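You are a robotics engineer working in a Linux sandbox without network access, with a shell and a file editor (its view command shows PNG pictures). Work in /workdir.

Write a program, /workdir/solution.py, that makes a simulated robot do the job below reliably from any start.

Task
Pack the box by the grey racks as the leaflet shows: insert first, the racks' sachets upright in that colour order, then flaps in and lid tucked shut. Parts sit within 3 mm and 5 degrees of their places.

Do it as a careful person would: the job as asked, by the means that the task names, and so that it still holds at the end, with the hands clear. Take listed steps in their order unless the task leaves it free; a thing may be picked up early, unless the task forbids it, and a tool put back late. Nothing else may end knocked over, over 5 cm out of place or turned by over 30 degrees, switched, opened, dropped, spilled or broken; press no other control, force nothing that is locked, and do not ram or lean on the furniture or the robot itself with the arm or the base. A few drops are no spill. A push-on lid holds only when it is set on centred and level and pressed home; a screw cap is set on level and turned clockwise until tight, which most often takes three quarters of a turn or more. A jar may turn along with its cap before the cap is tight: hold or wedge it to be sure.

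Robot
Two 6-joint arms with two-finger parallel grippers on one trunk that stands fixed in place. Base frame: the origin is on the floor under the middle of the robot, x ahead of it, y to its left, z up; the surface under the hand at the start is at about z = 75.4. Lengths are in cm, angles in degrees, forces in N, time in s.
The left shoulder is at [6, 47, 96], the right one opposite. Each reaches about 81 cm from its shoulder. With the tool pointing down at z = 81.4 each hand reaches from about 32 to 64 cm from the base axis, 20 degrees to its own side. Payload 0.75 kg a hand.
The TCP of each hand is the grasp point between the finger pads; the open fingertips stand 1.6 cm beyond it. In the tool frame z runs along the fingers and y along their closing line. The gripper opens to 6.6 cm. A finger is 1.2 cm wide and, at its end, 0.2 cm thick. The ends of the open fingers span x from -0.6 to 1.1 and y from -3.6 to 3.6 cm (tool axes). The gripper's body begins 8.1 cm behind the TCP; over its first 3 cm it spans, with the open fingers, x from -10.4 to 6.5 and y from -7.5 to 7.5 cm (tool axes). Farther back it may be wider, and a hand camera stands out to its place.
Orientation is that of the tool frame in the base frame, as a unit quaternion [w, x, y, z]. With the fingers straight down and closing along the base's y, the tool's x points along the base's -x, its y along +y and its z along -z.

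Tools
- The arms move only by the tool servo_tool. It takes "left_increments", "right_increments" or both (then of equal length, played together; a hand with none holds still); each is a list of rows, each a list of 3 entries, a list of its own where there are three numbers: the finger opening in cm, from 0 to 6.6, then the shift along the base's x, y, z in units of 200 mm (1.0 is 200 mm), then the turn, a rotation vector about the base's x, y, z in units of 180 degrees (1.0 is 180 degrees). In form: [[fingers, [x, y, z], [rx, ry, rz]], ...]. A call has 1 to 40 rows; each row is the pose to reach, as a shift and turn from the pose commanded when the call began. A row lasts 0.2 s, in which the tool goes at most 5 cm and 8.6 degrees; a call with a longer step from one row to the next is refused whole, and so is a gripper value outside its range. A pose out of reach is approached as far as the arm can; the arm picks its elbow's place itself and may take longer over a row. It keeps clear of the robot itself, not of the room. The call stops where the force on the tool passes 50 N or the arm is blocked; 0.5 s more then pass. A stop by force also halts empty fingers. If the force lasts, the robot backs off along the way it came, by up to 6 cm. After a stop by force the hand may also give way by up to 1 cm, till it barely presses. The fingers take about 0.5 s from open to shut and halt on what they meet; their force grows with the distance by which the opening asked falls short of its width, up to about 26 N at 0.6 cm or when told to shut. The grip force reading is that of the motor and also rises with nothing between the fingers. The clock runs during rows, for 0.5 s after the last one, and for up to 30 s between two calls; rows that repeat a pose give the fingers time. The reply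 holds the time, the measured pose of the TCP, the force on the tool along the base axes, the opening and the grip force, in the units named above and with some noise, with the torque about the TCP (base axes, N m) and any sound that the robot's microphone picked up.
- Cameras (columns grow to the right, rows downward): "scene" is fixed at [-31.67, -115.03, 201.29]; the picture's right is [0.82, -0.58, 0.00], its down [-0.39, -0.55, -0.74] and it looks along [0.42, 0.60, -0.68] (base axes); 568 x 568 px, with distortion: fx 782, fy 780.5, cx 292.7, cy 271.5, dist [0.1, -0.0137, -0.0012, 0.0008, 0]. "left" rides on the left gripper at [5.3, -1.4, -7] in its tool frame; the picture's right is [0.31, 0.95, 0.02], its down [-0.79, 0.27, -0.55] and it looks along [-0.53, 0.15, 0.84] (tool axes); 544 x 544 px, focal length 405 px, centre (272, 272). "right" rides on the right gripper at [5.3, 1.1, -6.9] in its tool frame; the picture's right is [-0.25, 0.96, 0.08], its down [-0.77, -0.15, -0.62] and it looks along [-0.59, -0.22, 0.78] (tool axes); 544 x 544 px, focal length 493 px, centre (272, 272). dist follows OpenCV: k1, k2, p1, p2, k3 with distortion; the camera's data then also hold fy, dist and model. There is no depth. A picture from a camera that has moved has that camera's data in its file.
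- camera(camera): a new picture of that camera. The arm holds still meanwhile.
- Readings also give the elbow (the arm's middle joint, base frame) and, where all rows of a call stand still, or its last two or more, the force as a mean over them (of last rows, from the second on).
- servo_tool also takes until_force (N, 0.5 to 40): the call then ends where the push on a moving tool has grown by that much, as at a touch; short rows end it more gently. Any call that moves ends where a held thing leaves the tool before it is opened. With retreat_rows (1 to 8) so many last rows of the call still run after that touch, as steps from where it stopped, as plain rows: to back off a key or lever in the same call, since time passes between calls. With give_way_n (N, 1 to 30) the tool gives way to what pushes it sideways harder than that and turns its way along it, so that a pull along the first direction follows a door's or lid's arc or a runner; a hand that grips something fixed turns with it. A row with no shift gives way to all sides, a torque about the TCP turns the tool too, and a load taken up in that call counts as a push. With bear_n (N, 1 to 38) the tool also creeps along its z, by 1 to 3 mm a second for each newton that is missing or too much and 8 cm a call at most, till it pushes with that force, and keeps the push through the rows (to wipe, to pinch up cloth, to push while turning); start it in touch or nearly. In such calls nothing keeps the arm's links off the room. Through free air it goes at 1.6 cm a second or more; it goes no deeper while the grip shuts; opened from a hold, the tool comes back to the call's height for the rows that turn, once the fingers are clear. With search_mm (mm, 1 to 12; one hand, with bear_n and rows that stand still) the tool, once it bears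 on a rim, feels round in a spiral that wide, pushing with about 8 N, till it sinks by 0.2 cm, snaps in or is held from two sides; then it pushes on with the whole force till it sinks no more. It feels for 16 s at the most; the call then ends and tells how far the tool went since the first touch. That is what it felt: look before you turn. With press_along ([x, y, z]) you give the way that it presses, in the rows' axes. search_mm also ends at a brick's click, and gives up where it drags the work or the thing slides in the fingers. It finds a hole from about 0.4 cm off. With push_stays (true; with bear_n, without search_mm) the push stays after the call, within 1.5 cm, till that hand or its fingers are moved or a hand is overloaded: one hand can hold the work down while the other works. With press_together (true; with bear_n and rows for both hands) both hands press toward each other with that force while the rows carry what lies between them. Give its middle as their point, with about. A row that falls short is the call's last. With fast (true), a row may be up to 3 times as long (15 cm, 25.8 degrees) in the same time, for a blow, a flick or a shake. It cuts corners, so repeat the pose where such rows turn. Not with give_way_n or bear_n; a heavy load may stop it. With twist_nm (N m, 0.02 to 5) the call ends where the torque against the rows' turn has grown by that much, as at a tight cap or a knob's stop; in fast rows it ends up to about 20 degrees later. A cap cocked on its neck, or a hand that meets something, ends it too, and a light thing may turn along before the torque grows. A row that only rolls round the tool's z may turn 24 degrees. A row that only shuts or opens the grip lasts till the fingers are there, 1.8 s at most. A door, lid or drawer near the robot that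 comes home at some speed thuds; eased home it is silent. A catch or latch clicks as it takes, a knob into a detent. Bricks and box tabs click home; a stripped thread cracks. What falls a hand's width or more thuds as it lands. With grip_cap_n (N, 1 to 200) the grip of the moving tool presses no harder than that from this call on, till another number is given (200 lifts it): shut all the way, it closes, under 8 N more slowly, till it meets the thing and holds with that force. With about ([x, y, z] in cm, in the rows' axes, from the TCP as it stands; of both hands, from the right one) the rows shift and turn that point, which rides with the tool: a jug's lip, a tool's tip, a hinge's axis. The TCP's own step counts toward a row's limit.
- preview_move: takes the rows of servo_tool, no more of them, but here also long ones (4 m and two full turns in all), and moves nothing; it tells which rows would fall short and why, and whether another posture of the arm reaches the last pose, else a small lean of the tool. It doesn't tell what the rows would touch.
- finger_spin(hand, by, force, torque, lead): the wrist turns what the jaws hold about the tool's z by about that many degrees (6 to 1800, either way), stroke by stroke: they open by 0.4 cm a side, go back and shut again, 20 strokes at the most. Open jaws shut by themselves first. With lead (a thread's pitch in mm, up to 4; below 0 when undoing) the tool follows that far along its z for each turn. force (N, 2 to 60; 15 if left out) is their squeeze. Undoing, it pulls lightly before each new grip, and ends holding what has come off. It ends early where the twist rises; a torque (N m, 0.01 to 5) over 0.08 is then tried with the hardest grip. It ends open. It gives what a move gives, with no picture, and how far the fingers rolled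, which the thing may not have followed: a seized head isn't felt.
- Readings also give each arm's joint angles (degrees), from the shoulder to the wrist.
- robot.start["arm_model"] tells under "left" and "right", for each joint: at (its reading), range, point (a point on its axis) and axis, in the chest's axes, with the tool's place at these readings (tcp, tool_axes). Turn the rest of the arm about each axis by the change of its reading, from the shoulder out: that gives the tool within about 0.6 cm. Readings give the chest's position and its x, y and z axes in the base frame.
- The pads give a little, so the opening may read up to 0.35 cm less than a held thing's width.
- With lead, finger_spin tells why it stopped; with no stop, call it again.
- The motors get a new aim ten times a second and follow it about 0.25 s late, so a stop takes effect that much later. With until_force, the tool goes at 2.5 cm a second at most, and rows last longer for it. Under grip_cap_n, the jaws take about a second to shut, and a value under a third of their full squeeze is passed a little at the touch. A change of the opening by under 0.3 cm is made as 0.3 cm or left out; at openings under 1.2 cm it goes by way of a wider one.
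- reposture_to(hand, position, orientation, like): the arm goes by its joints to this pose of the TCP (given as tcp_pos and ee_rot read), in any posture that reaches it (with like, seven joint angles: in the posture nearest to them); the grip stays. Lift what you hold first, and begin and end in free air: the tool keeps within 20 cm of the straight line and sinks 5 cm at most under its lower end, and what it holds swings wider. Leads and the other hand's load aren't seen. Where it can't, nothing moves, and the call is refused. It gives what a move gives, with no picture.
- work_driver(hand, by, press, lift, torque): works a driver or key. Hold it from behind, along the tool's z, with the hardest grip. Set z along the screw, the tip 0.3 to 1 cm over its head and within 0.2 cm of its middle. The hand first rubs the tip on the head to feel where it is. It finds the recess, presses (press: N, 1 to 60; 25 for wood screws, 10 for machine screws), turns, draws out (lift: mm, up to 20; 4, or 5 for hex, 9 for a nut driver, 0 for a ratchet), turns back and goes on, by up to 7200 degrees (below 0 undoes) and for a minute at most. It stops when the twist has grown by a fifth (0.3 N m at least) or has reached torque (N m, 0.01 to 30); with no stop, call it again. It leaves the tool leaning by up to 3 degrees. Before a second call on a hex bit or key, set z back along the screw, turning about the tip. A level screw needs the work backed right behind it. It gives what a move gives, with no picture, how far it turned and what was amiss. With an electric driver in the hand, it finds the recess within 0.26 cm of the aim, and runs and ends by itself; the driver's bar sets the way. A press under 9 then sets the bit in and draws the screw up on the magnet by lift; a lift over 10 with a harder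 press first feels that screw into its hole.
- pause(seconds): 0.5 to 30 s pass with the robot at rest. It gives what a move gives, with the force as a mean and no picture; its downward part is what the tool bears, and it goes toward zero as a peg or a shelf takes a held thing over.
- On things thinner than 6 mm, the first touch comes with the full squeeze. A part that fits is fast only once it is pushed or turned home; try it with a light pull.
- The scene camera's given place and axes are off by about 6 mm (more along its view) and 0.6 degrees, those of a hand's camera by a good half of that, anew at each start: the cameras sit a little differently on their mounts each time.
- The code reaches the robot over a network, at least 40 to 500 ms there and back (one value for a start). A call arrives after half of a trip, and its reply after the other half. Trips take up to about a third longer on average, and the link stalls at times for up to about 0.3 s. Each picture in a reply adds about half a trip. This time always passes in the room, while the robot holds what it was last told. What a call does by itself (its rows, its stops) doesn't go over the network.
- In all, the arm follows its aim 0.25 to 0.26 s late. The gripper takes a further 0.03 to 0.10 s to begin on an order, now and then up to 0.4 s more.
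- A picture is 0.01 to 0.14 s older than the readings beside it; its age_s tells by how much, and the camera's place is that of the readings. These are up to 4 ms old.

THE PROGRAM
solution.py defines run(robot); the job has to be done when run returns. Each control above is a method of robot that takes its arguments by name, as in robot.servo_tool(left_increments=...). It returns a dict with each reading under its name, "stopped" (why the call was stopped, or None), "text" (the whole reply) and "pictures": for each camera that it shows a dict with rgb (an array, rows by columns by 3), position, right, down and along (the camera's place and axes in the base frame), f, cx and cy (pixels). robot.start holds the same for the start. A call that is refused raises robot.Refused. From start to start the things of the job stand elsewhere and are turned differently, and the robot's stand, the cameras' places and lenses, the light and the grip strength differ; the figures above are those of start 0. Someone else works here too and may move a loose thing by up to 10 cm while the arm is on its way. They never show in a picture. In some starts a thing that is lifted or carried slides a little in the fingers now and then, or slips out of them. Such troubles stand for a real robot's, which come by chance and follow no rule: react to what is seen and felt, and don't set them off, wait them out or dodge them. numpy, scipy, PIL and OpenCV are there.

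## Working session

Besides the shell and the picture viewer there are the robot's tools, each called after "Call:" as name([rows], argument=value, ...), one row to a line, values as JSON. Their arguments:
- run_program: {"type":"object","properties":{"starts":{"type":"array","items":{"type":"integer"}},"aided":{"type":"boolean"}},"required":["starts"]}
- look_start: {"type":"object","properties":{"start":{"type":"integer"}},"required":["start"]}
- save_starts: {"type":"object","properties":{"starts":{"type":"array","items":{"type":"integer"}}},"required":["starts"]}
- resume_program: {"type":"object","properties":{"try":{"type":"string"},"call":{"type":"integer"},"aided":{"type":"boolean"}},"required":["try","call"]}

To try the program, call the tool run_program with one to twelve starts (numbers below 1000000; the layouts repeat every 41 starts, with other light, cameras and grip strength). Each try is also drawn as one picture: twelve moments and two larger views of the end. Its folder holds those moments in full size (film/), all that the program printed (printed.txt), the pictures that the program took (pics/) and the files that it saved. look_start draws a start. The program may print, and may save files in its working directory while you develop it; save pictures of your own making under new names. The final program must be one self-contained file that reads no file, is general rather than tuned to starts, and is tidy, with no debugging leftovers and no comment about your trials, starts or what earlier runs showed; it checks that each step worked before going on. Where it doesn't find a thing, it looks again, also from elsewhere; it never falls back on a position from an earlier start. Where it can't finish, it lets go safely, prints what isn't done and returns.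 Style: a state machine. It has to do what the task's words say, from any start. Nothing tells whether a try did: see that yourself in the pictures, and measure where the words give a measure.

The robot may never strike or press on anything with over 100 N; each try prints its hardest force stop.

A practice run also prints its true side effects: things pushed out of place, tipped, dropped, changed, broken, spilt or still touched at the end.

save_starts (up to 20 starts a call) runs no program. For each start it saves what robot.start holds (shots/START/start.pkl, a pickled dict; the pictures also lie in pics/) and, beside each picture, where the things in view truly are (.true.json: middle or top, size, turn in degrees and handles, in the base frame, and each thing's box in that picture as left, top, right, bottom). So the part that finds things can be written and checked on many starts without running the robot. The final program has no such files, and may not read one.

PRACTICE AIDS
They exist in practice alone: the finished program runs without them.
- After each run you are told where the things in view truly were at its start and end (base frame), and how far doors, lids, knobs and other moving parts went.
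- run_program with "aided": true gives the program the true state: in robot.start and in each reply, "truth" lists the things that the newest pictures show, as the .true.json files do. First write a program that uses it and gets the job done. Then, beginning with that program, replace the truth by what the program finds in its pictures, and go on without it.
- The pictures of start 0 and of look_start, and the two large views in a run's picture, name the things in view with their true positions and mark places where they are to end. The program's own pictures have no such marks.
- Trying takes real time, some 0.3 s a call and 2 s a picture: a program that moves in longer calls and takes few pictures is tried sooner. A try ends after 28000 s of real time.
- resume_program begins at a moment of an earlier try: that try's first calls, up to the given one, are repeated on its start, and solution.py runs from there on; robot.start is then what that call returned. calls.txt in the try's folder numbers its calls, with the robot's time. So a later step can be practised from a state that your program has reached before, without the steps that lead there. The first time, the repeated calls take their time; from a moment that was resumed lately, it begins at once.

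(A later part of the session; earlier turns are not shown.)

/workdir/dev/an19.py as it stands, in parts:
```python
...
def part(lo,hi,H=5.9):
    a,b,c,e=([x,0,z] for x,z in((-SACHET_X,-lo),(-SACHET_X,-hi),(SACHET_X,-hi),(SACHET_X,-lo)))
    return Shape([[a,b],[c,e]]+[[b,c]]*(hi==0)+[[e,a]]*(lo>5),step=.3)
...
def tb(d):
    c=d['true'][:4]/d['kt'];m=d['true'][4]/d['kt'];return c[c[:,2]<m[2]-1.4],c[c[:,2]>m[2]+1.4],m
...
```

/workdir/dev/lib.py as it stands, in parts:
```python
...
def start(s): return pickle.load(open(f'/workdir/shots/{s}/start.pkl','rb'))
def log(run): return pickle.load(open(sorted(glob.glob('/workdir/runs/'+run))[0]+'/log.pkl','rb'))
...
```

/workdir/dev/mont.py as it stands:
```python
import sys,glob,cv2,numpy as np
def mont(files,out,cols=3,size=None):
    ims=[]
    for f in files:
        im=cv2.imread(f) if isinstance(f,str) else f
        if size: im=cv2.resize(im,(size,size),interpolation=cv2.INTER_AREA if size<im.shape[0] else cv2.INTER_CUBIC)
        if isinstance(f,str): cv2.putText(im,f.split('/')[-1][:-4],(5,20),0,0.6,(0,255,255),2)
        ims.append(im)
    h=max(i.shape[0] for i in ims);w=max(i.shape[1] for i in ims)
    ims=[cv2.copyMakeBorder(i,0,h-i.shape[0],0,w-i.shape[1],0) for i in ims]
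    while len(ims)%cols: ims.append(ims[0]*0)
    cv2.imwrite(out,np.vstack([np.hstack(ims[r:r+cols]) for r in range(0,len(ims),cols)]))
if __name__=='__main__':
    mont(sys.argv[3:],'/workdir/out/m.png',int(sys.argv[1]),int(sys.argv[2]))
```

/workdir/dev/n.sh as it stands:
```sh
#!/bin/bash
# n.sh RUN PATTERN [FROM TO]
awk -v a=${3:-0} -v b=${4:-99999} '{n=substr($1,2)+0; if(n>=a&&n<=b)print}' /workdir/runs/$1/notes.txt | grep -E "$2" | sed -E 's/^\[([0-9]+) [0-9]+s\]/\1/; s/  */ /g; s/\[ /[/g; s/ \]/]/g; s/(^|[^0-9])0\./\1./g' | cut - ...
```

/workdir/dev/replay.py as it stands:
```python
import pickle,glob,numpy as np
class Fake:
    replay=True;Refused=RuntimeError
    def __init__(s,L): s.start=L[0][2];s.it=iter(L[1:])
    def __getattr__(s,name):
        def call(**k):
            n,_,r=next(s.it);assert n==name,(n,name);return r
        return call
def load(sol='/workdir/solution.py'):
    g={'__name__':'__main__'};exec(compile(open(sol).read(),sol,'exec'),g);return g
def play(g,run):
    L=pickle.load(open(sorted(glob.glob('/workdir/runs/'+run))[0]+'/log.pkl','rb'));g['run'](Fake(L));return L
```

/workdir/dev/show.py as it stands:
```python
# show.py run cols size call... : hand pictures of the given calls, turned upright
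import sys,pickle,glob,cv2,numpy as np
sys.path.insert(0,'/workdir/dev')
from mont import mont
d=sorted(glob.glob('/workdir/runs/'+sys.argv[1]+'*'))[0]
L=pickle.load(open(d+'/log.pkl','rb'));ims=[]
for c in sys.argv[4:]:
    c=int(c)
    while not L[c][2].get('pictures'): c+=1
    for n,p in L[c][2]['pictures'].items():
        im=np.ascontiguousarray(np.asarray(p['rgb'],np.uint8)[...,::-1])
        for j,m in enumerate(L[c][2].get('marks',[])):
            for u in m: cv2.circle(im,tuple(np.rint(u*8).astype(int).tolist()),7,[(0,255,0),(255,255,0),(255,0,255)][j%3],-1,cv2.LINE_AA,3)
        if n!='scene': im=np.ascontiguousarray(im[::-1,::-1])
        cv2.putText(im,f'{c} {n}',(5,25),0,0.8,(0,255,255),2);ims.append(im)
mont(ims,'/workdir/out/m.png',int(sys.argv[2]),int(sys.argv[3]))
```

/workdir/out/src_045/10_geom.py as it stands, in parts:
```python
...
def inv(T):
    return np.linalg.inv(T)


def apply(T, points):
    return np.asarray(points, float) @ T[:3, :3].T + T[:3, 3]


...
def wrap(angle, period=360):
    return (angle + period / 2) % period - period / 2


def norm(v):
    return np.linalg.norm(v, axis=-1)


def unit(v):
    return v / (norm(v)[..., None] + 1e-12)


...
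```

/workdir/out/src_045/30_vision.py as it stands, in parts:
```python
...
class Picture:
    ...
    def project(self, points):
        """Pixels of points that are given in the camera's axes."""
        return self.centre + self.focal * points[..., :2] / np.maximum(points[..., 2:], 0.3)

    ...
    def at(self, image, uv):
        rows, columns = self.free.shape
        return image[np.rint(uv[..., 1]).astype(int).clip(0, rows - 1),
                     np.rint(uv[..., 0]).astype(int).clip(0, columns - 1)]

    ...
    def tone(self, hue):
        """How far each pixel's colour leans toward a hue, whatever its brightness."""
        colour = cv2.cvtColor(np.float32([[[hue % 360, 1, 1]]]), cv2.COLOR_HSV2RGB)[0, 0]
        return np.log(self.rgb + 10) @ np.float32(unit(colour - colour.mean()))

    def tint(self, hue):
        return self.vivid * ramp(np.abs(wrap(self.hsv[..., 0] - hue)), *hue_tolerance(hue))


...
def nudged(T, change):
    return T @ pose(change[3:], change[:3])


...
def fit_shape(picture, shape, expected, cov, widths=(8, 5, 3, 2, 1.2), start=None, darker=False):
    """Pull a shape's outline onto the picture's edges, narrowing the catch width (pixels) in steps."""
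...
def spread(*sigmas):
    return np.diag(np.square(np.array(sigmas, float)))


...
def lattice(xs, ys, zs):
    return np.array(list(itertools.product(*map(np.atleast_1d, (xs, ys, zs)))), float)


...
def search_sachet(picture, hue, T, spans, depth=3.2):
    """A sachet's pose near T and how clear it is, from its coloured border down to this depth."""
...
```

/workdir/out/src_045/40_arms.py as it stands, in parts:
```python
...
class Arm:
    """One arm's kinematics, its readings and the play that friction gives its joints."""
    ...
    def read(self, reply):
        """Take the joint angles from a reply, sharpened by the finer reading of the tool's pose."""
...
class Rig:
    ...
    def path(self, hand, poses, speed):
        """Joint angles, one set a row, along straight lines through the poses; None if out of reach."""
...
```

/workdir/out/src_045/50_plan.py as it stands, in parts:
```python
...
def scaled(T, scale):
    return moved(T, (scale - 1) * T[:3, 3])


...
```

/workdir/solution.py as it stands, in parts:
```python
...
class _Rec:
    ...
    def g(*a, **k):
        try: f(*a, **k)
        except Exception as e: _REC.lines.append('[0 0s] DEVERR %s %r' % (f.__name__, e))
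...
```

View /workdir/out/m.png

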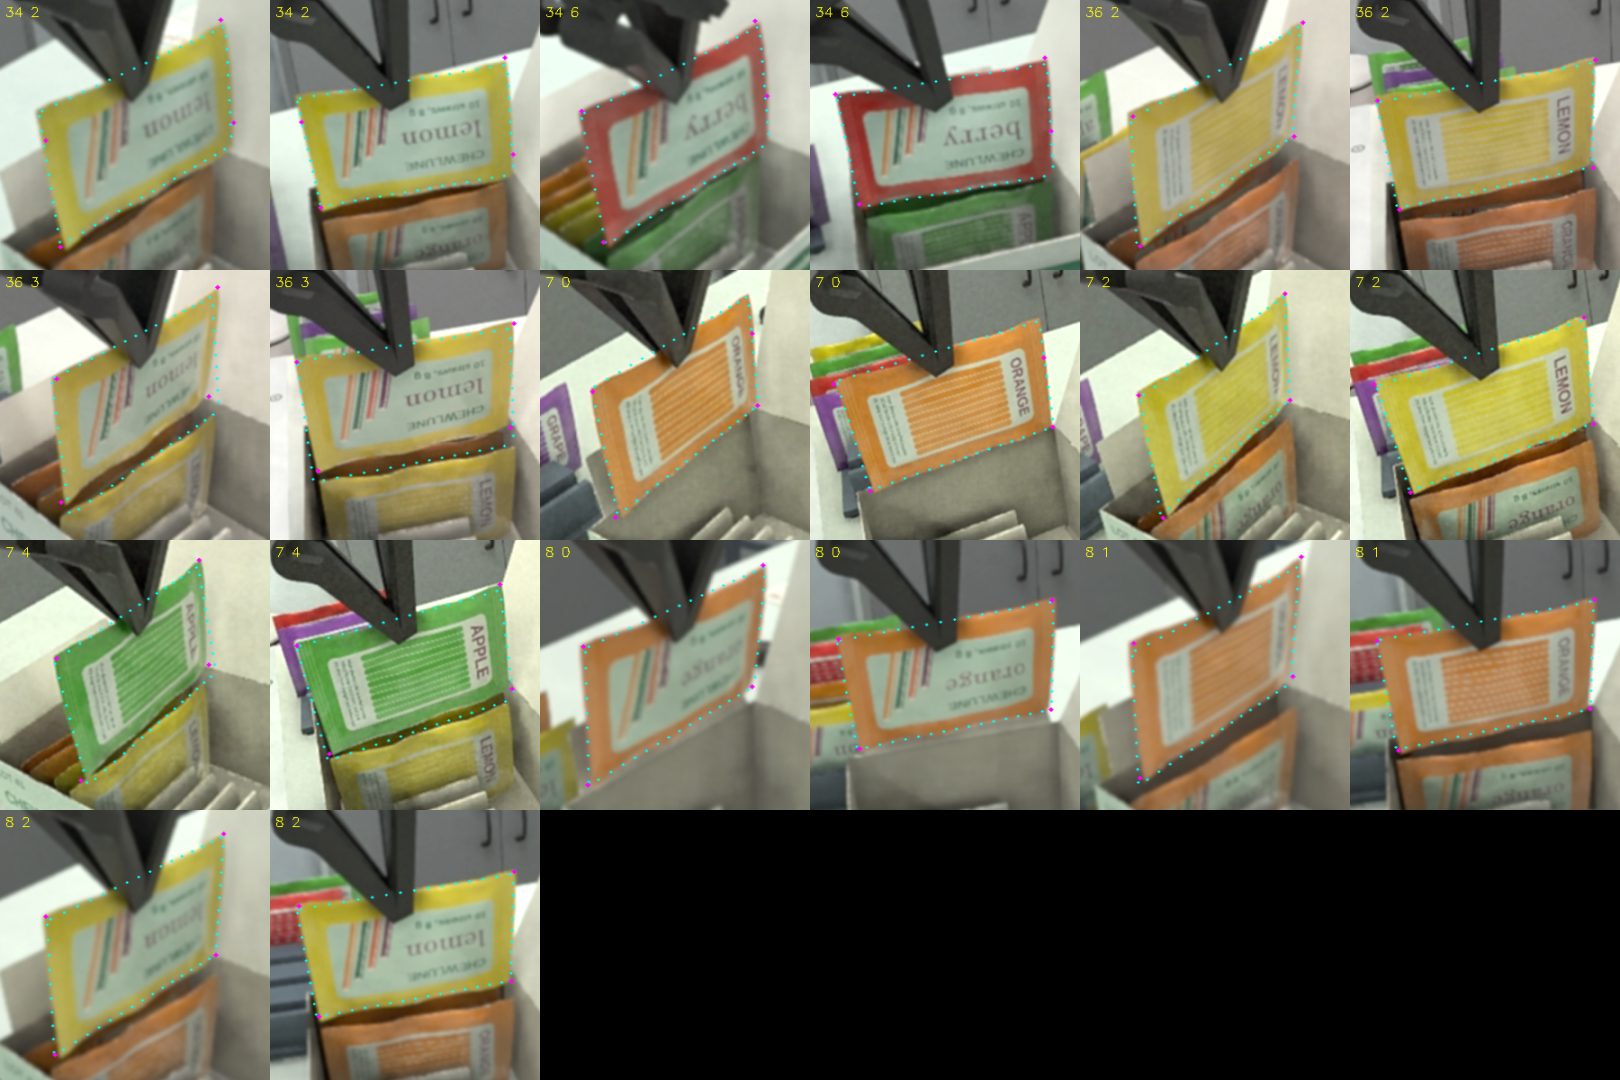

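```bash
cd /workdir && cat > dev/an21.py <<'E'
__name__='x';exec(open('dev/an19.py').read())
def toned(p,T,hue,w):
    c=np.log(p.rgb/p.white+.05);c-=c.mean(2,keepdims=True)
    uv=p.project(apply(T,np.vstack([lattice(np.linspace(-4.2,4.2,30),0,-.4),lattice([-4.25,4.25],0,-np.arange(.5,4,.3))])))
    own=unit((p.at(c,uv)*p.at(p.tint(hue),uv)[:,None]).sum(0)).astype(np.float32)
    par=c@own;return np.maximum(par-w*norm(c-par[...,None]*own),0)
def fit2(d,shape,rel,cov,start,w,widths):
    p=d['p'];e=d['box2']@rel;t=copy.copy(p);im=p.tone(d['hue']) if w is None else toned(p,d['T'],d['hue'],w)
    t.log=np.dstack([im*(-.3 if inv(e)[1,3]>0 else .3)]*3)
    f=fit_shape(t,shape,e,cov,widths,start,darker=True);return nudged(rel,f.change),f
pairs=[(a,b) for a,b in pairs if not(a['run'].endswith('t4') and a['slot']>3)]
for a,b in pairs:
    for d in (a,b): d['T']=search_sachet(d['p'],d['hue'],d['box2']@scaled(d['rel0'],1/d['k']),(2,0,1.2,0,12,0))[0]
for w,H,order in ((None,5.74,1),(1,5.74,1),(2,5.74,1),(3,5.74,1),(2,5.74,-1),(2,5.65,1)):
  R=[]
  for a,b in pairs:
    bot,top,m=tb(b);r=scaled(a['rel0'],1/a['k']);A=np.eye(6);A[1,3]=-np.radians(1.2);cov=A@spread(.4,.2,.3,5,3,5)@A.T
    for i,d in enumerate((a,b)[::order]): r,f=fit2(d,part(H,0),r,cov+spread(.03,.03,.03,.2,.2,.2),None,w,(12,8,5,3,2.5));cov=f.cov
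    c=apply(inv(r),bot);c=c[c[:,2]<-5.4]
    R.append([a['hand']=='left',c[:,1].mean() if len(c) else np.nan,*apply(inv(r),m)+[0,0,H/2],f.support])
  R=np.array(R)
  for h in(1,0): x=R[R[:,0]==h,1:];print(w,H,order,'lr'[1-h],np.nanmean(x,0),np.nanstd(x,0),np.nanmax(abs(x[:,0])).round(2))
E
python3 dev/an21.py
```

```text
None 5.74 1 l [ 0.03  0.04 -0.03  0.04  0.8 ] [0.16 0.06 0.07 0.07 0.06] 0.38
None 5.74 1 r [ 0.14 -0.01  0.    0.01  0.83] [0.14 0.04 0.05 0.06 0.02] 0.34
1 5.74 1 l [-0.01  0.02 -0.04  0.03  0.84] [0.1  0.05 0.07 0.05 0.02] 0.15
1 5.74 1 r [ 0.15 -0.01  0.01  0.02  0.83] [0.15 0.03 0.05 0.06 0.02] 0.38
2 5.74 1 l [-0.01  0.01 -0.04  0.04  0.84] [0.1  0.05 0.06 0.05 0.01] 0.18
2 5.74 1 r [ 0.17 -0.02  0.02  0.03  0.83] [0.16 0.03 0.05 0.06 0.02] 0.41
3 5.74 1 l [-0.02  0.01 -0.05  0.05  0.85] [0.09 0.05 0.06 0.05 0.01] 0.21
3 5.74 1 r [ 0.19 -0.02  0.04  0.03  0.82] [0.16 0.03 0.05 0.06 0.02] 0.45
2 5.74 -1 l [ 0.    0.02 -0.02  0.04  0.83] [0.09 0.06 0.05 0.05 0.03] 0.16
2 5.74 -1 r [ 0.17 -0.02  0.02  0.03  0.82] [0.16 0.04 0.06 0.06 0.04] 0.39
2 5.65 1 l [ 0.05  0.02 -0.03  0.02  0.84] [0.1  0.05 0.06 0.05 0.02] 0.2
2 5.65 1 r [ 0.09 -0.02  0.    0.01  0.83] [0.16 0.03 0.06 0.06 0.02] 0.34
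```

```bash
cd /workdir && W=130 dev/n.sh 045_start18 "==|TELL|flaps|lid|SACHETS|TIGHT|STOP" 415 510 | sed 's/TELL //'
```

```text
418 == check_flaps
422 flaps [.66 .7]
422 SACHETS 0(-.10 -.06 -5) 1(-.30 .05 nan) 2(.10 -.03 -0) 3(-.10 -.02 0) 4(.00 .09 nan) 5(-.10 .01 nan) 6(.00 .02 nan) 7(-.10 .13
422 == fold_flaps
427 l [-.55 6.17 6.8] lid 115.30 b 38.00 flaps -.00 118.00 [44.2, .2, 78.3] -90.00 0 thud
428 l [-.39 8.22 13.37] lid 115.30 b 38.00 flaps 44.00 118.00 [44.2, .2, 78.3] -90.00 0 
433 r [-2.73 -8.31 6.7] lid 115.30 b 38.00 flaps 44.00 110.80 [45.2, 2.5, 78.3] -97.00 0 
434 r [-2.42 -10.38 13.07] lid 115.30 b 38.00 flaps 44.00 105.70 [45.2, 2.6, 78.3] -97.00 0 
434 == check_flaps
438 flaps [.33 .74]
438 SACHETS 0(-.15 -.14 -6) 1(-.33 .04 nan) 2(.13 .00 -1) 3(-.12 -.02 -0) 4(-.07 -.01 nan) 5(-.13 -.01 0) 6(.02 .01 nan) 7(-.14 .0
438 == fold_flaps
443 r [-2.03 -7.5 6.69] lid 115.30 b 38.00 flaps 44.00 74.90 [45.4, 3.6, 78.3] -100.00 0 
444 r [-2.03 -9.36 13.13] lid 115.30 b 38.00 flaps 44.00 76.00 [45.4, 3.6, 78.3] -100.00 0 
444 == check_flaps
448 flaps [.18 .09]
448 SACHETS 0(-.15 -.09 -6) 1(-.37 .07 nan) 2(.07 -.06 -1) 3(-.13 .00 0) 4(-.10 -.10 0) 5(-.11 -.00 -0) 6(-.10 -.00 nan) 7(-.20 .0
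448 == lower_lid
451 r [-2.65 -6.03 7.08] lid 115.30 b 38.00 flaps 44.00 12.00 [45.4, 3.7, 78.3] -100.00 0 
452 l [-.85 5.77 9.03] lid 76.90 b 38.00 flaps 44.00 11.60 [45.4, 3.7, 78.3] -100.00 0 
453 l [-1.03 5.86 7.29] lid 72.70 b 38.00 flaps 22.00 11.60 [45.4, 3.7, 78.3] -100.00 0 
454 l [-.95 5.81 7.34] lid 64.40 b 38.00 flaps 21.20 11.60 [45.4, 3.7, 78.3] -100.00 0 
455 l [-.78 5.72 7.3] lid 56.70 b 38.00 flaps 20.00 11.60 [45.4, 3.8, 78.3] -99.00 0 
456 r [-1.83 -10.72 14.34] lid 56.70 b 38.00 flaps 19.80 27.50 [45.3, 3.8, 78.3] -99.00 0 
457 l [-.84 5.81 7.15] lid 40.40 b 38.00 flaps 15.60 15.60 [45.2, 3.7, 78.3] -99.00 0 
458 r [-1.39 -4.8 12.58] lid 38.30 b 38.00 flaps 14.50 14.50 [45.2, 3.7, 78.3] -98.00 0 
459 l [-.35 9.8 8.92] lid 38.20 b 38.00 flaps 14.50 14.50 [45.2, 3.8, 78.3] -98.00 0 
460 l [.14 16.79 14.72] lid 38.20 b 38.00 flaps 14.50 14.50 [45.2, 3.8, 78.3] -98.00 0 
461 r [-1.53 -4.93 7.83] lid 6.60 b 38.00 flaps 2.90 2.90 [45.2, 3.8, 78.3] -98.00 0 
462 r [-1.57 -4.48 14.14] lid 35.60 b 38.00 flaps 13.30 13.30 [45.2, 3.8, 78.3] -98.00 0 
462 == check_lid
464 lid 35 .68 [.49 .43 .38 .36 .35 .34 .33 .33]
464 flaps [.23 .39]
464 SACHETS 0(-.04 -.10 -6) 1(-.30 .07 nan) 2(.08 .02 0) 3(-.05 .00 0) 4(-.08 .00 nan) 5(-.11 -.00 0) 6(-.05 .01 nan) 7(-.19 .09 9
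464 == tuck_lid
466 r [-8.78 -1.05 7.56] lid 9.50 b 38.00 flaps 3.80 3.80 [46.6, 3.5, 78.3] -94.00 0 
473 l [6.2 -.09 5.94] lid 8.50 b 38.00 flaps 3.50 3.50 [45.7, 3.1, 78.3] -88.00 0 
474 r [-6.82 -.09 7.61] lid 10.30 b 38.00 flaps 4.10 4.10 [45.7, 3.1, 78.3] -88.00 0 
475 r [-5.76 -.27 7.58] lid 9.30 b 47.00 flaps 3.80 3.80 [45.7, 3.1, 78.3] -88.00 0 
476 r [-4.84 -.28 7.77] lid 6.20 b 42.50 flaps 2.80 2.80 [45.7, 3.1, 78.3] -88.00 0 
477 r [-4.78 -.64 6.75] lid .60 b 30.50 flaps 1.10 1.10 [45.8, 3.4, 78.3] -90.00 0 
478 r [-4.76 -.67 6.77] lid .50 b 27.30 flaps 1.00 1.00 [45.7, 3.4, 78.3] -90.00 0 
479 r [-4.8 -.66 6.75] lid .40 b 24.30 flaps 1.00 1.00 [45.7, 3.5, 78.3] -91.00 0 
480 r [-4.78 -.6 6.79] lid .40 b 23.60 flaps 1.00 1.00 [45.6, 3.4, 78.3] -91.00 0 
481 r [-4.94 -.69 7.12] lid .60 b 30.40 flaps 1.10 1.10 [45.2, 3.3, 78.3] -91.00 0 
482 r [-4.83 -.78 8.21] lid 8.50 b 37.00 flaps 3.50 3.50 [45.2, 3.3, 78.3] -90.00 0 
483 l [10.13 9.22 10.18] lid 8.40 b 37.10 flaps 3.50 3.50 [45.2, 3.3, 78.3] -90.00 0 
484 r [-4.49 -.72 6.88] lid .20 b 20.00 flaps 1.00 1.00 [46.1, 3.6, 78.3] -90.00 0 
485 r [-4.68 -.94 11.61] lid 19.80 b 42.00 flaps 7.20 7.20 [46.1, 3.6, 78.3] -90.00 0 
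485 == check_lid
485 TIGHT travel right 5.56
487 lid 19 .69 [.43 .42 .42 .46 .47 .46 .47 .59]
487 flaps [.39 .13]
487 SACHETS 0(-.10 -.06 -9) 1(-.30 .15 nan) 2(.10 -.03 1) 3(-.10 -.02 0) 4(.00 -.01 -1) 5(-.10 .01 1) 6(.00 .02 -0) 7(-.10 .13 8) 
487 == tuck_lid
489 r [-7.24 -1.69 8.31] lid 14.20 b 42.00 flaps 5.30 5.30 [46.1, 3.6, 78.3] -90.00 0 
493 l [6.24 .02 6.13] lid 14.10 b 42.00 flaps 5.30 5.30 [46.1, 3.6, 78.3] -90.00 0 
494 r [-6.41 -1.56 8.14] lid 14.70 b 41.90 flaps 5.50 5.50 [46.1, 3.6, 78.3] -90.00 0 
495 r [-5.54 -1.51 8.18] lid 18.80 b 47.50 flaps 6.80 6.80 [46.2, 3.6, 78.3] -90.00 0 
496 r [-5.04 -1.68 7.82] lid 19.50 b 41.00 flaps 7.00 7.00 [46.4, 3.7, 78.3] -90.00 0 
497 r [-5.23 -1.58 6.48] lid 11.70 b 35.40 flaps 4.50 4.50 [46.6, 3.8, 78.3] -90.00 0 
498 r [-5.47 -1.61 6.91] lid 11.70 b 20.00 flaps 4.50 4.50 [46.7, 4.1, 78.3] -91.00 0 
499 r [-5.76 -1.68 7.46] lid 13.00 b 20.00 flaps 4.90 4.90 [46.8, 4.3, 78.3] -91.00 0 
500 r [-5.71 -1.64 8.29] lid 16.90 b 20.00 flaps 6.20 6.20 [46.9, 4.4, 78.3] -91.00 0 
501 r [-5.4 -1.58 9.92] lid 25.20 b 20.00 flaps 9.10 9.10 [46.7, 4.2, 78.3] -91.00 0 
502 r [-5.49 -1.56 9.71] lid 24.00 b 20.00 flaps 8.60 8.60 [46.7, 4.1, 78.3] -91.00 0 
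503 l [7.47 9.07 11.17] lid 23.70 b 20.00 flaps 8.50 8.50 [46.8, 4.0, 78.3] -91.00 0 
504 r [-5.17 -1.56 7.89] lid 10.60 b 20.00 flaps 4.20 4.20 [48.3, 3.8, 79.1] -92.00 9 
505 STOPPED stopped in row 5 (right hand): the held thing left the tool; the commanded pose is now the measured one
506 r [-5.44 -1.69 12.11] lid 31.00 b 39.20 flaps 11.30 11.30 [47.7, 3.6, 78.3] -92.00 0 
506 == check_lid
508 lid 31 .67 [.47 .39 .32 .3 .3 .3 .27 .28]
508 flaps [.32 .72]
508 SACHETS 0(.41 -.14 -9) 1(.35 -.03 nan) 2(.39 -.12 -1) 3(.34 -.11 -0) 4(.38 -.09 nan) 5(.32 -.08 -0) 6(.36 -.07 0) 7(-.00 .13 9
508 == tuck_lid
510 r [-7.15 -1.49 8.4] lid 14.50 b 39.20 flaps 5.40 5.40 [47.7, 3.7, 78.3] -92.00 0 
```

```bash
cd /workdir && W=110 dev/n.sh 045_start8 "==|TELL| lid |TIGHT|STOP|TROUB" 405 500 | sed -E 's/TELL //; s/\.[0-9]0 / /g' | awk '{printf "%s | ", $0} END{print ""}'; W=110 dev/n.sh 045_start34 "TELL|flaps" 405 500 | sed -E 's/TELL //' | head -8; python3 dev/show.py 045_start34 3 500 421 436 443
```

```text
405 == check_flaps | 409 == fold_flaps | 414 l [-.66 8.95 7.77] lid 115 b 38 flaps 150 118 [42.1, -3.9, 78.6] -94 0  | 415 l [-1.28 10.94 12.93] lid 115 b 38 flaps 124 118 [42.2, -4.0, 78.6] -94 0  | 422 r [-2.58 -6.11 6.77] lid 115 b 38 flaps 124 - [42.2, -3.9, 78.6] -94 0 thud | 423 r [-2.77 -8.34 12.6] lid 115 b 38 flaps 124 42 [42.2, -3.8, 78.6] -94 0  | 423 == check_flaps | 427 == fold_flaps | 432 l [-.9 6.38 6.8] lid 115 b 38 flaps 36 42 [42.5, -5.1, 78.6] -94 0  | 433 l [-.78 8.37 13.05] lid 115 b 38 flaps 54 42 [42.5, -5.1, 78.6] -94 0  | 433 == check_flaps | 437 == lower_lid | 440 r [-2.76 -6.24 6.84] lid 115 b 38 flaps 54 - [42.5, -5.1, 78.6] -94 0 thud | 441 l [-.99 5.64 8.72] lid 73 b 38 flaps 54 - [42.5, -5.1, 78.6] -94 0  | 442 l [-1.04 5.69 6.99] lid 70 b 38 flaps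 18 - [42.5, -5.1, 78.6] -94 0  | 443 l [-.79 5.64 6.93] lid 60 b 38 flaps 16 - [42.5, -5.1, 78.6] -94 0  | 444 l [-.89 5.67 6.93] lid 52 b 38 flaps 14 - [42.5, -5.1, 78.6] -94 0  | 445 r [-1.95 -11.03 13.6] lid 52 b 38 flaps 15 23 [42.5, -5.1, 78.6] -94 0  | 446 l [-.9 5.73 6.78] lid 35 b 38 flaps 1 13 [42.4, -5.1, 78.6] -94 0  | 447 r [-1.57 -5.24 12.12] lid 35 b 38 flaps  13 [42.4, -5.1, 78.6] -94 0  | 448 l [-.87 9.62 8.41] lid 35 b 38 flaps 13 13 [42.4, -5.1, 78.6] -94 0  | 449 l [-.76 16.45 14.55] lid 35 b 38 flaps 13 13 [42.4, -5.1, 78.6] -94 0  | 450 r [-1.7 -5.34 7.6] lid 4 b 38 flaps 2 2 [42.4, -5.0, 78.6] -94 0  | 451 r [-1.58 -5.21 13.36] lid 25 b 38 flaps 9 9 [42.3, -5.1, 78.6] -94 0  | 451 == check_lid | 453 lid 25 .62 [.49 .44 .39 .35 .33 .33 .31 .29] | 453 == tuck_lid | 455 r [-6.84 -1.84 8.1] lid 14 b 38 flaps 5 5 [42.3, -5.1, 78.6] -94 0  | 460 l [6.79 .28 5.81] lid 13 b 38 flaps 5 5 [42.3, -5.1, 78.6] -94 0  | 461 r [-6.04 -1.7 8.01] lid 15 b 38 flaps 5 5 [42.3, -5.1, 78.6] -94 0  | 462 r [-5.41 -1.83 7.71] lid 16 b 60 flaps 6 6 [42.6, -5.1, 78.6] -94 0  | 463 r [-5.06 -1.86 7.63] lid 16 b 68 flaps 5 5 [42.8, -5.0, 78.7] -94 2  | 464 r [-5.13 -1.79 6.22] lid 8 b 65 flaps 3 3 [43.0, -5.0, 78.7] -94 2  | 465 r [-5.83 -1.79 6.] lid 4 b 40 flaps 2 2 [43.3, -4.8, 78.7] -93 2  | 466 r [-6.24 -1.74 6.15] lid 2 b 20 flaps 1 1 [43.5, -4.7, 78.7] -93 2  | 467 r [-6.2 -1.74 6.92] lid 5 b 20 flaps 2 2 [43.7, -4.6, 78.8] -93 3  | 468 r [-6.13 -1.79 8.48] lid 12 b 20 flaps 4 4 [43.7, -4.5, 78.7] -93 2  | 469 r [-6.2 -1.85 8.72] lid 15 b 20 flaps 5 5 [43.5, -4.7, 78.6] -93 0  | 470 l [7.64 9.36 10.65] lid 14 b 20 flaps 5 5 [43.5, -4.8, 78.6] -93 0  | 471 r [-6.4 -1.92 6.5] lid  b 20 flaps 1 1 [45.2, -5.0, 78.6] -94 0 thud | 472 r [-6.34 -2.03 11.69] lid 19 b 39 flaps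 7 7 [45.2, -5.0, 78.6] -94 0  | 472 == check_lid | 474 lid 19 .67 [.46 .39 .41 .4 .36 .35 .38 .53] | 474 == tuck_lid | 476 r [-6.94 -1.9 8.07] lid 13 b 39 flaps 5 5 [45.2, -5.0, 78.6] -94 0  | 481 l [6.64 .45 5.88] lid 12 b 39 flaps 4 4 [45.2, -5.0, 78.6] -94 0  | 482 r [-6.08 -1.88 7.97] lid 12 b 39 flaps 4 4 [45.2, -5.0, 78.6] -94 0  | 483 r [-5.66 -1.93 7.7] lid 14 b 57 flaps 5 5 [45.5, -4.9, 78.6] -94 0  | 484 r [-5. -1.92 7.62] lid 16 b 80 flaps 6 6 [45.6, -4.9, 78.6] -94 0  | 485 r [-4.99 -1.88 6.2] lid 9 b 81 flaps 3 3 [45.7, -4.9, 78.6] -93 0  | 486 r [-5.46 -1.92 6.2] lid 6 b 61 flaps 2 2 [46.0, -4.6, 78.7] -93 2  | 487 r [-6.23 -1.92 6.03] lid 1 b 27 flaps 1 1 [46.2, -4.5, 78.7] -93 2  | 488 r [-6.38 -1.82 6.65] lid 4 b 20 flaps 2 2 [46.2, -4.5, 78.6] -93 0  | 489 r [-6.25 -1.92 8.27] lid 12 b 20 flaps 4 4 [46.2, -4.4, 78.6] -93 0  | 490 r [-6.04 -1.97 8.66] lid 15 b 38 flaps 5 5 [46.1, -4.6, 78.6] -93 0  | 491 l [7.7 9.34 10.63] lid 15 b 38 flaps 5 5 [46.1, -4.6, 78.6] -93 0  | 492 r [-5.87 -1.88 6.5] lid  b 24 flaps 1 1 [47.4, -4.7, 78.6] -93 0  | 493 r [-5.93 -2.08 11.57] lid 18 b 41 flaps 6 6 [47.4, -4.7, 78.6] -93 0  | 493 == check_lid | 495 lid 18  [.48 .43 .4 .43 .56 .57 .44 .25] | 495 == tuck_lid | 497 r [-7.05 -1.93 8.14] lid 13 b 41 flaps 5 5 [47.4, -4.7, 78.6] -93 0  | 498 TROUBLE a place is out of the left hand's reach | 498 == recover | 
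409 == check_flaps
413 flaps [.62 .66]
413 == fold_flaps
418 l [-.62 9.4 7.75] lid 115.40 b 38.00 flaps 150.00 121.90 [42.7, -5.6, 78.8] -94.00 0 
419 l [-.99 11.56 12.94] lid 115.40 b 38.00 flaps 124.20 121.90 [42.7, -5.7, 78.8] -94.00 0 
426 r [-2.7 -6.01 6.93] lid 115.40 b 38.00 flaps 124.20 -.00 [42.8, -5.3, 78.8] -94.00 0 thud
427 r [-3. -8.35 12.61] lid 115.40 b 38.00 flaps 124.20 42.40 [42.8, -5.3, 78.8] -94.00 0 
427 == check_flaps
```

View /workdir/out/m.png

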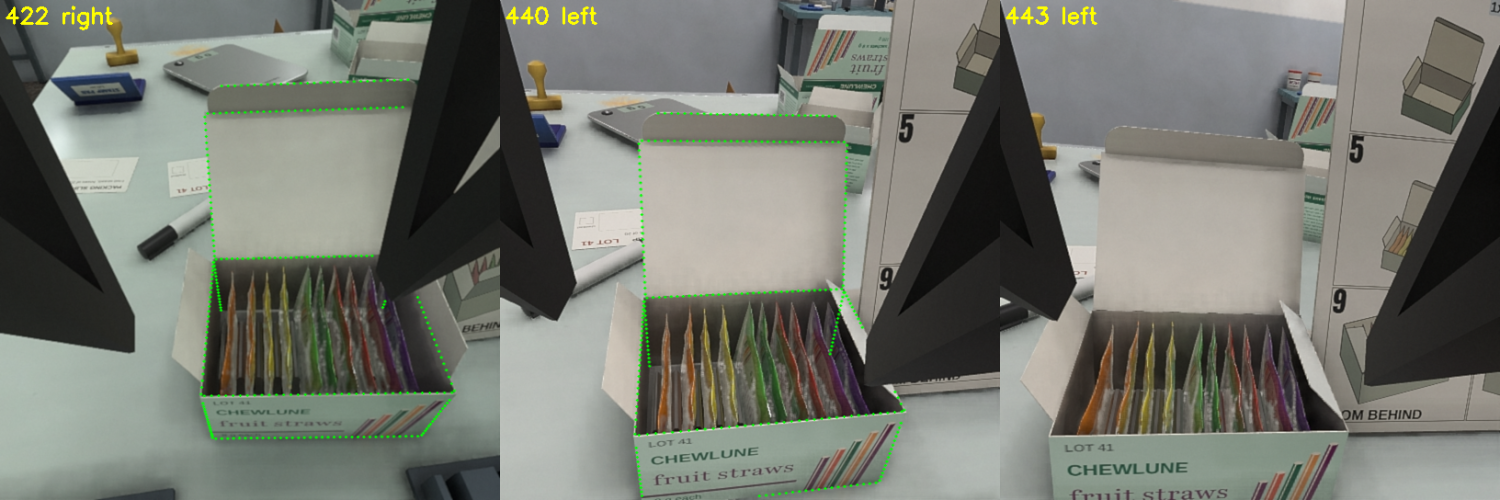

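```bash
cd /workdir && W=110 dev/n.sh 045_start26 "leaflet|icons" 0 35 | tr '\n' '|'; echo; W=100 dev/n.sh 045_start36 "rack|sachet (left|right)|sight" 20 40 | tr '\n' '|'; echo;  W=100 dev/n.sh 045_start36 "rack|sachet (left|right)|sight|==" 262 300 | tr '\n' '|'; python3 dev/show.py 045_start26 3 500 7 9 11 && cp out/m.png out/m1.png && python3 dev/show.py 045_start36 3 500 35 266 268 && python3 -c "
import cv2,numpy as np
cv2.imwrite('out/m.png',np.vstack([cv2.imread('out/m1.png'),cv2.imread('out/m.png')]))"
```

```text
11 leaflet .78|13 leaflet again .87|13 icons [13.95 55.27 151.98 342.6 254.39]|15 leaflet .77|17 leaflet again .86|17 icons [4.64 53.74 156.78 339.44 248.04]|19 leaflet .79|21 leaflet again .88|21 icons [19.32 55.33 148.11 351.78 256.61]|23 leaflet .79|23 icons [19.84 57.89 136.4 356.32 43.]|25 leaflet .75|27 leaflet again .85|29 leaflet again .58|31 leaflet again .57|33 leaflet .77|35 leaflet again .88|35 icons [20.29 56.21 146.02 352.23 255.37]|35 TROUBLE the leaflet can't be read|
33 rack left .73 [-.59 .59 . -. . -5.]|33 sachet left 0 .36 104.48|33 sachet left 1 .49 -90.29|33 sachet left 2 .52 105.50|33 sachet left 3 .62 50.88|33 sachet left 4 .84 47.00|35 rack right .69 [. 2.94 . . -. 5.]|35 sachet right 0 .21 81.86|35 sachet right 1 .88 22.42|35 sachet right 2 .69 21.16|35 sachet right 3 .50 -78.40|35 sachet right 4 .51 -5.91|37 rack right .63 [. 3.53 . -. . -5.]|37 sachet right 0 .01 148.47|37 sachet right 1 .17 130.57|37 sachet right 2 .89 22.27|37 sachet right 3 .72 20.68|37 sachet right 4 .45 -78.29|39 rack right .53 [.59 -2.94 . . -. -.]|39 sachet right 0 .08 40.03|39 sachet right 1 .80 21.67|39 sachet right 2 .62 19.86|39 sachet right 3 .39 -83.10|39 sachet right 4 .33 -6.41|39 TROUBLE the right rack doesn't show five sachets|
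263 == take_sachet 4 left|266 sight .68 [1.12 .08 . -. -. .]|268 sight .29 [. -.08 . . -. 1.]|270 rack left .69 [. . . . . 5.]|270 sachet left 0 .38 103.58|270 sachet left 1 .56 -90.46|270 sachet left 2 .55 105.33|270 sachet left 3 .07 -143.65|270 sachet left 4 .00 148.55|270 == recover 4 left|275 == place_box 4 left|290 == take_sachet 4 left|292 sight .69 [1.28 .08 . . -. -1.]|294 sight .29 [. -.08 . -. -. 1.]|296 rack left .67 [. -2.94 . . . -5.]|296 sachet left 0 .56 -90.34|296 sachet left 1 .55 105.52|296 sachet left 2 .17 -144.97|296 sachet left 3 .00 149.98|296 sachet left 4 .30 20.17|298 rack left .72 [.59 . . -. . 10.]|298 sachet left 0 .56 -90.14|298 sachet left 1 .59 104.86|298 sachet left 2 .14 -157.49|298 sachet left 3 .00 148.12|298 sachet left 4 .21 25.56|300 rack left .68 [-.59 2.94 . . . -5.]|300 sachet left 0 .36 107.75|300 sachet left 1 .34 -91.54|300 sachet left 2 .46 108.34|300 sachet left 3 .03 -143.91|300 sachet left 4 .00 155.43|300 == recover 4 left|
```

View /workdir/out/m.png

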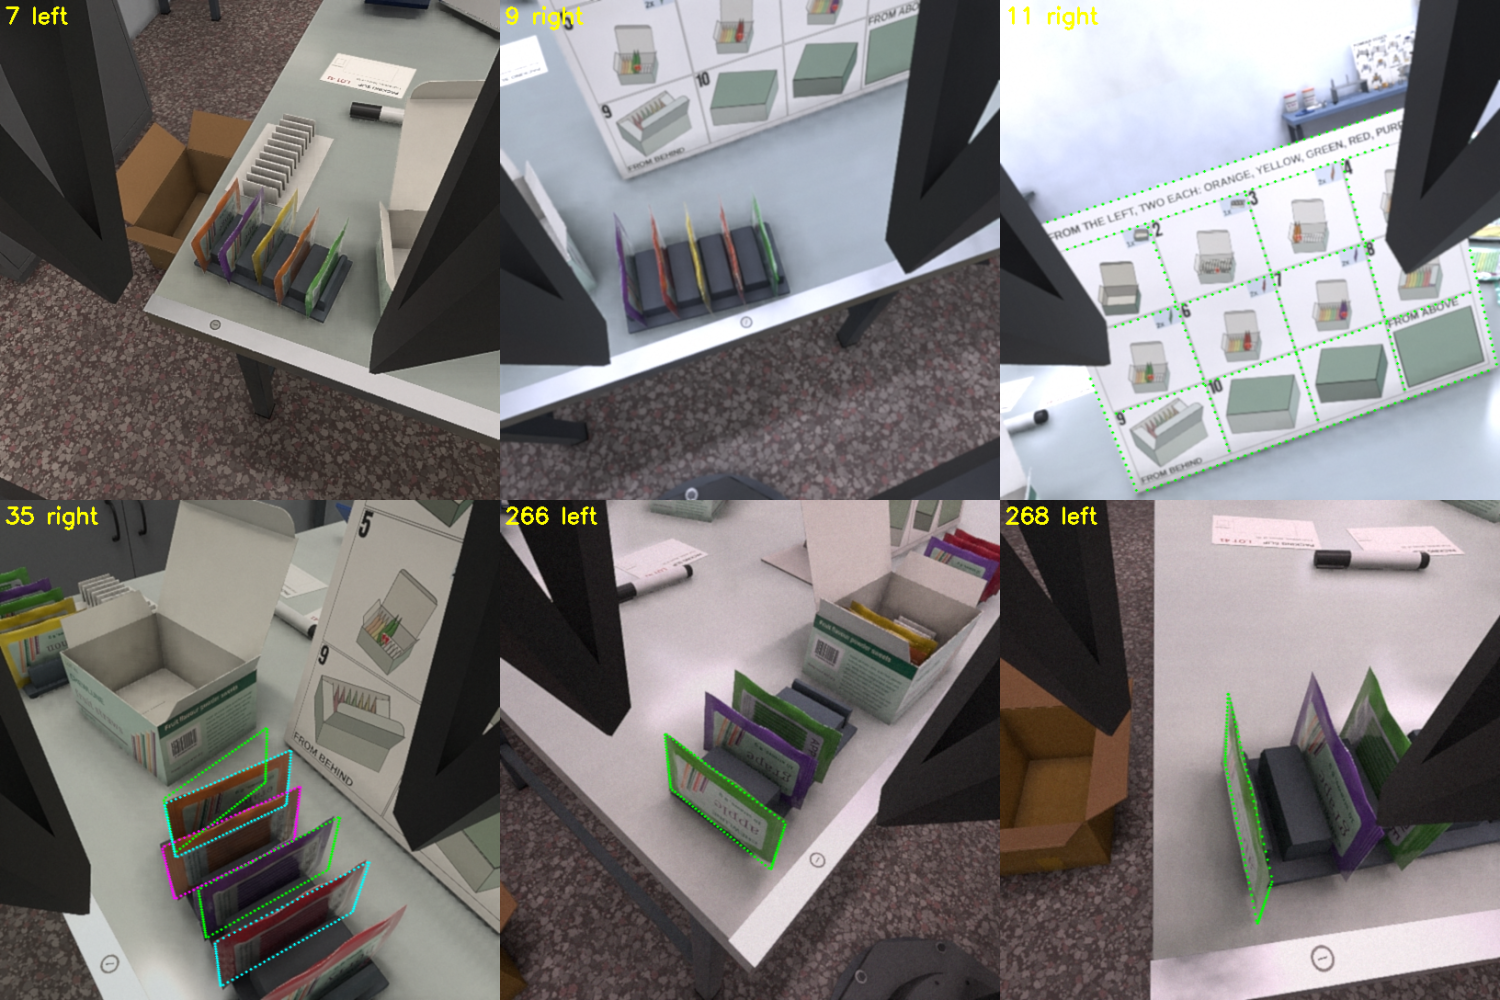

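```bash
cd /workdir && W=150 dev/n.sh 045_start14 "plan|measure box" 30 40; cat dev/truth.py | head -30; python3 - <<'E'
exec(open('/workdir/dev/lib.py').read())
import os
s=start(0);print(np.array(s['arm_model']['right']['range']).T, Arm(s,'left').span)
out=[]
for i in range(41):
    if not os.path.exists(f'shots/{i}'): continue
    import json
    ts=[t for f in glob.glob(f'shots/{i}/pics/*.true.json') for t in (lambda j:j if isinstance(j,list) else j.get('things',[]))(json.load(open(f)))]
    b=[t for t in ts if t['name'].endswith('variety box')]
    if b: out.append('%d:(%.0f %.0f %.0f)'%(i,*b[0]['centre'][:2],wrap(b[0]['yaw']+90)))
print(*out)
E
cat dev/plantest.py
```

```text
35 plan right [34. -2.] -10.00
38 measure box right .80 400 [-.03 .04 -.05 .04 -.41 .35] -> [37.67 -1.55 94.42] z 76.02 k .977
import json,numpy as np
def truth(s):
    T={};sach=[];racks=[]
    for c in ['scene','left','right']:
        for t in json.load(open(f'/workdir/shots/{s}/pics/000_{c}.true.json'))['things']:
            L=racks if 'rack' in t['name'] else sach if 'sachet' in t['name'] else None
            if L is not None:
                if not any(t['centre']==u['centre'] for u in L): L.append(t)
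            else: T[t['name'].replace('variety ','').replace('box ','').replace('slotted ','')]=t
    T['sachets']=sorted(sach,key=lambda t:-t['centre'][1]);T['racks']=racks
    return T
[[-175. -104.    0.    2. -175. -105. -175.]
 [ 175.   70.    0.  178.  175.  126.  175.]] 60.580202993016606
0:(42 -5 -6) 1:(46 1 -13) 2:(44 -3 0) 3:(47 8 16) 4:(51 3 24) 5:(39 9 -13) 6:(49 2 13) 7:(46 1 -29) 8:(43 -3 -11) 9:(44 9 -34) 10:(47 -2 -14) 11:(44 4 25) 12:(50 10 -7) 13:(54 7 -28) 14:(38 -1 95) 15:(49 -7 -22) 16:(54 8 -7) 17:(47 11 16) 18:(47 1 74) 19:(43 2 -36) 20:(48 2 -9) 21:(54 -5 5) 22:(46 5 -13) 23:(50 -0 3) 24:(46 -2 31) 25:(40 1 -3) 26:(46 -2 13) 27:(44 -2 0) 28:(42 6 44) 29:(43 2 -32) 30:(48 -3 13) 31:(38 4 -19) 32:(45 -2 -16) 33:(50 11 12) 34:(44 -3 4) 35:(48 -4 11) 36:(52 -1 10) 37:(50 2 -27) 38:(45 5 73) 39:(44 11 -2)
exec(open('/workdir/dev/lib.py').read())
from multiprocessing import Pool
import time
ORDER=['orange','yellow','green','red','purple']
def one(s):
    t0=time.time();T=truth(s);S=T['sachets']
    if len(S)<10: return None
    st=start(s);arms={h:Arm(st,h) for h in HANDS};b=T['box'];k=b['size'][0]/14;z=b['centre'][2]-3.3*k
    B=pose((0,0,b['yaw']+90),b['centre'][:2]+[z]);I=pose((0,0,wrap(T['insert']['yaw']+90+20,180)-20),T['insert']['centre'][:2]+[z])
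    stand=[block(I,[-5,-6.8,0],[5,6.8,12])];moves=[('left',I@shift(z=2.7),shift(z=2.8))];used=set();R=[]
    for h,g in zip(HANDS,(S[:5],S[5:])):
        c=np.array([t['centre'] for t in g]);d=np.median(-np.diff(c,axis=0),0);Rk=pose((0,0,np.degrees(np.arctan2(-d[0],d[1]))),[*c.mean(0)[:2],z]);R.append(Rk)
        l=apply(inv(Rk),c);stand.append(block(Rk,[l[:,0].min()-4.7,-7.8*k,0],[l[:,0].max()+4.7,7.8*k,16]))
        for t,p in zip(g,l):
            slot=2*ORDER.index(NAME[t['name'].split()[0]]);slot+=slot in used;used.add(slot)
            moves.append((h,Rk@shift(p[0],p[1],6.7*k),scaled(box_seat(slot),k)))
    lf=T.get('leaflet') or (survey(s)[2]['leaflet'] if s in SURVEYED else None)
    Lf,kl=(pose((0,0,lf['yaw']+90),lf['centre'][:2]+[z])@shift(-lf['size'][1]/2),lf['size'][0]/42.4) if lf else (shift(*(R[1][:3,3]+[9,-11,0])),1)
    leaf=block(Lf@rot_y(15),[0,-21.2*kl,0],[4,21.2*kl,30.6*kl])
    P=Planner(arms,k,leaf,stand,min(r[0,3] for r in R)-4)
    r=P.place_for(B,moves);G=r[1][-1] if r else B
    pc=[P.pitch_for(h,a,G@t,G) for h,a,t in moves]
    sl=min(arms[h].slack_in_reach(tips_at(G@t,0,p[0],-9)) for (h,a,t),p in zip(moves,pc))
    return '%d (%.0f %.0f %.0f)>(%.0f %.0f %.0f) %s p%d c%.1f sl%.1f room%.1f slide%.1f'%(s,*B[:2,3],yaw_of(B),*G[:2,3],yaw_of(G),r and r[0][0],max(p[0] for p in pc),max(p[1] for p in pc),sl,clearance(placed(G,box_balls(k)),P.standing),P.slide(B,G)[2] if r else 0)
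print(*filter(None,Pool(2).map(one,range(40))),sep='\n')
```

```bash
cd /workdir && cat > dev/an22.py <<'E'
import sys,pickle,os,io,contextlib;sys.path.insert(0,'/workdir/dev')
from replay import *
from multiprocessing import Pool
class Stop(BaseException):pass
def one(d):
    run=d[5:];g=load(glob.glob(f'runs/{run[:3]}_*/solution.py')[0]);out=[];o=g['icon_hue'];rl=g['Scene'].read_leaflet
    def ih(p,pts): out.append((run,sys._getframe(1).f_locals['i'],p.at(p.rgb,p.project(pts)),p.white));return o(p,pts)
    def r(s):
        try: rl(s)
        finally: raise Stop()
    g['icon_hue']=ih;g['Scene'].read_leaflet=r
    with contextlib.redirect_stdout(io.StringIO()): play(g,run)
    return out
R=[x for o in Pool(2).map(one,sorted(glob.glob('runs/04[245]_*'))) for x in o];pickle.dump(R,open('out/icons.pkl','wb'));print(len(R),len({r[0] for r in R}))
E
python3 dev/an22.py; cat > dev/an23.py <<'E'
exec(open('dev/lib.py').read())
R=pickle.load(open('out/icons.pkl','rb'))
for w in (0,.5,.75,1):
    H=[[] for _ in range(5)]
    for run,i,px,white in R:
        px=px/white;c=np.log(px+.1);c-=c.mean(1,keepdims=True)
        m=px[np.argsort(norm(c-np.median(c,axis=0)))[-len(px)//25:]].mean(0)/np.median(px,axis=0)**w
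        H[i].append(wrap(cv2.cvtColor(m[None,None].astype(np.float32),cv2.COLOR_RGB2HSV)[0,0,0]))
    print(w,*[np.percentile(h,[0,5,50,95,100]).round().astype(int) for h in H])
E
python3 dev/an23.py
```

```text
173 19
0 [ 5 17 22 25 26] [43 48 51 56 58] [ -8  96 118 151 157] [-21 -11  -5   2   5] [-112 -105  -92  -71   43]
0.5 [14 19 22 25 26] [43 46 49 52 53] [ -6  97 110 136 140] [-8 -7 -2  2  5] [-92 -90 -79 -68  35]
0.75 [17 20 22 25 25] [43 45 48 51 51] [ -6  97 107 128 131] [-7 -6 -1  3  5] [-87 -86 -74 -38  33]
1 [19 20 23 25 25] [43 44 47 50 50] [ -5  96 104 119 120] [-6 -5  1  5  6] [-84 -82 -70 -15  31]
```

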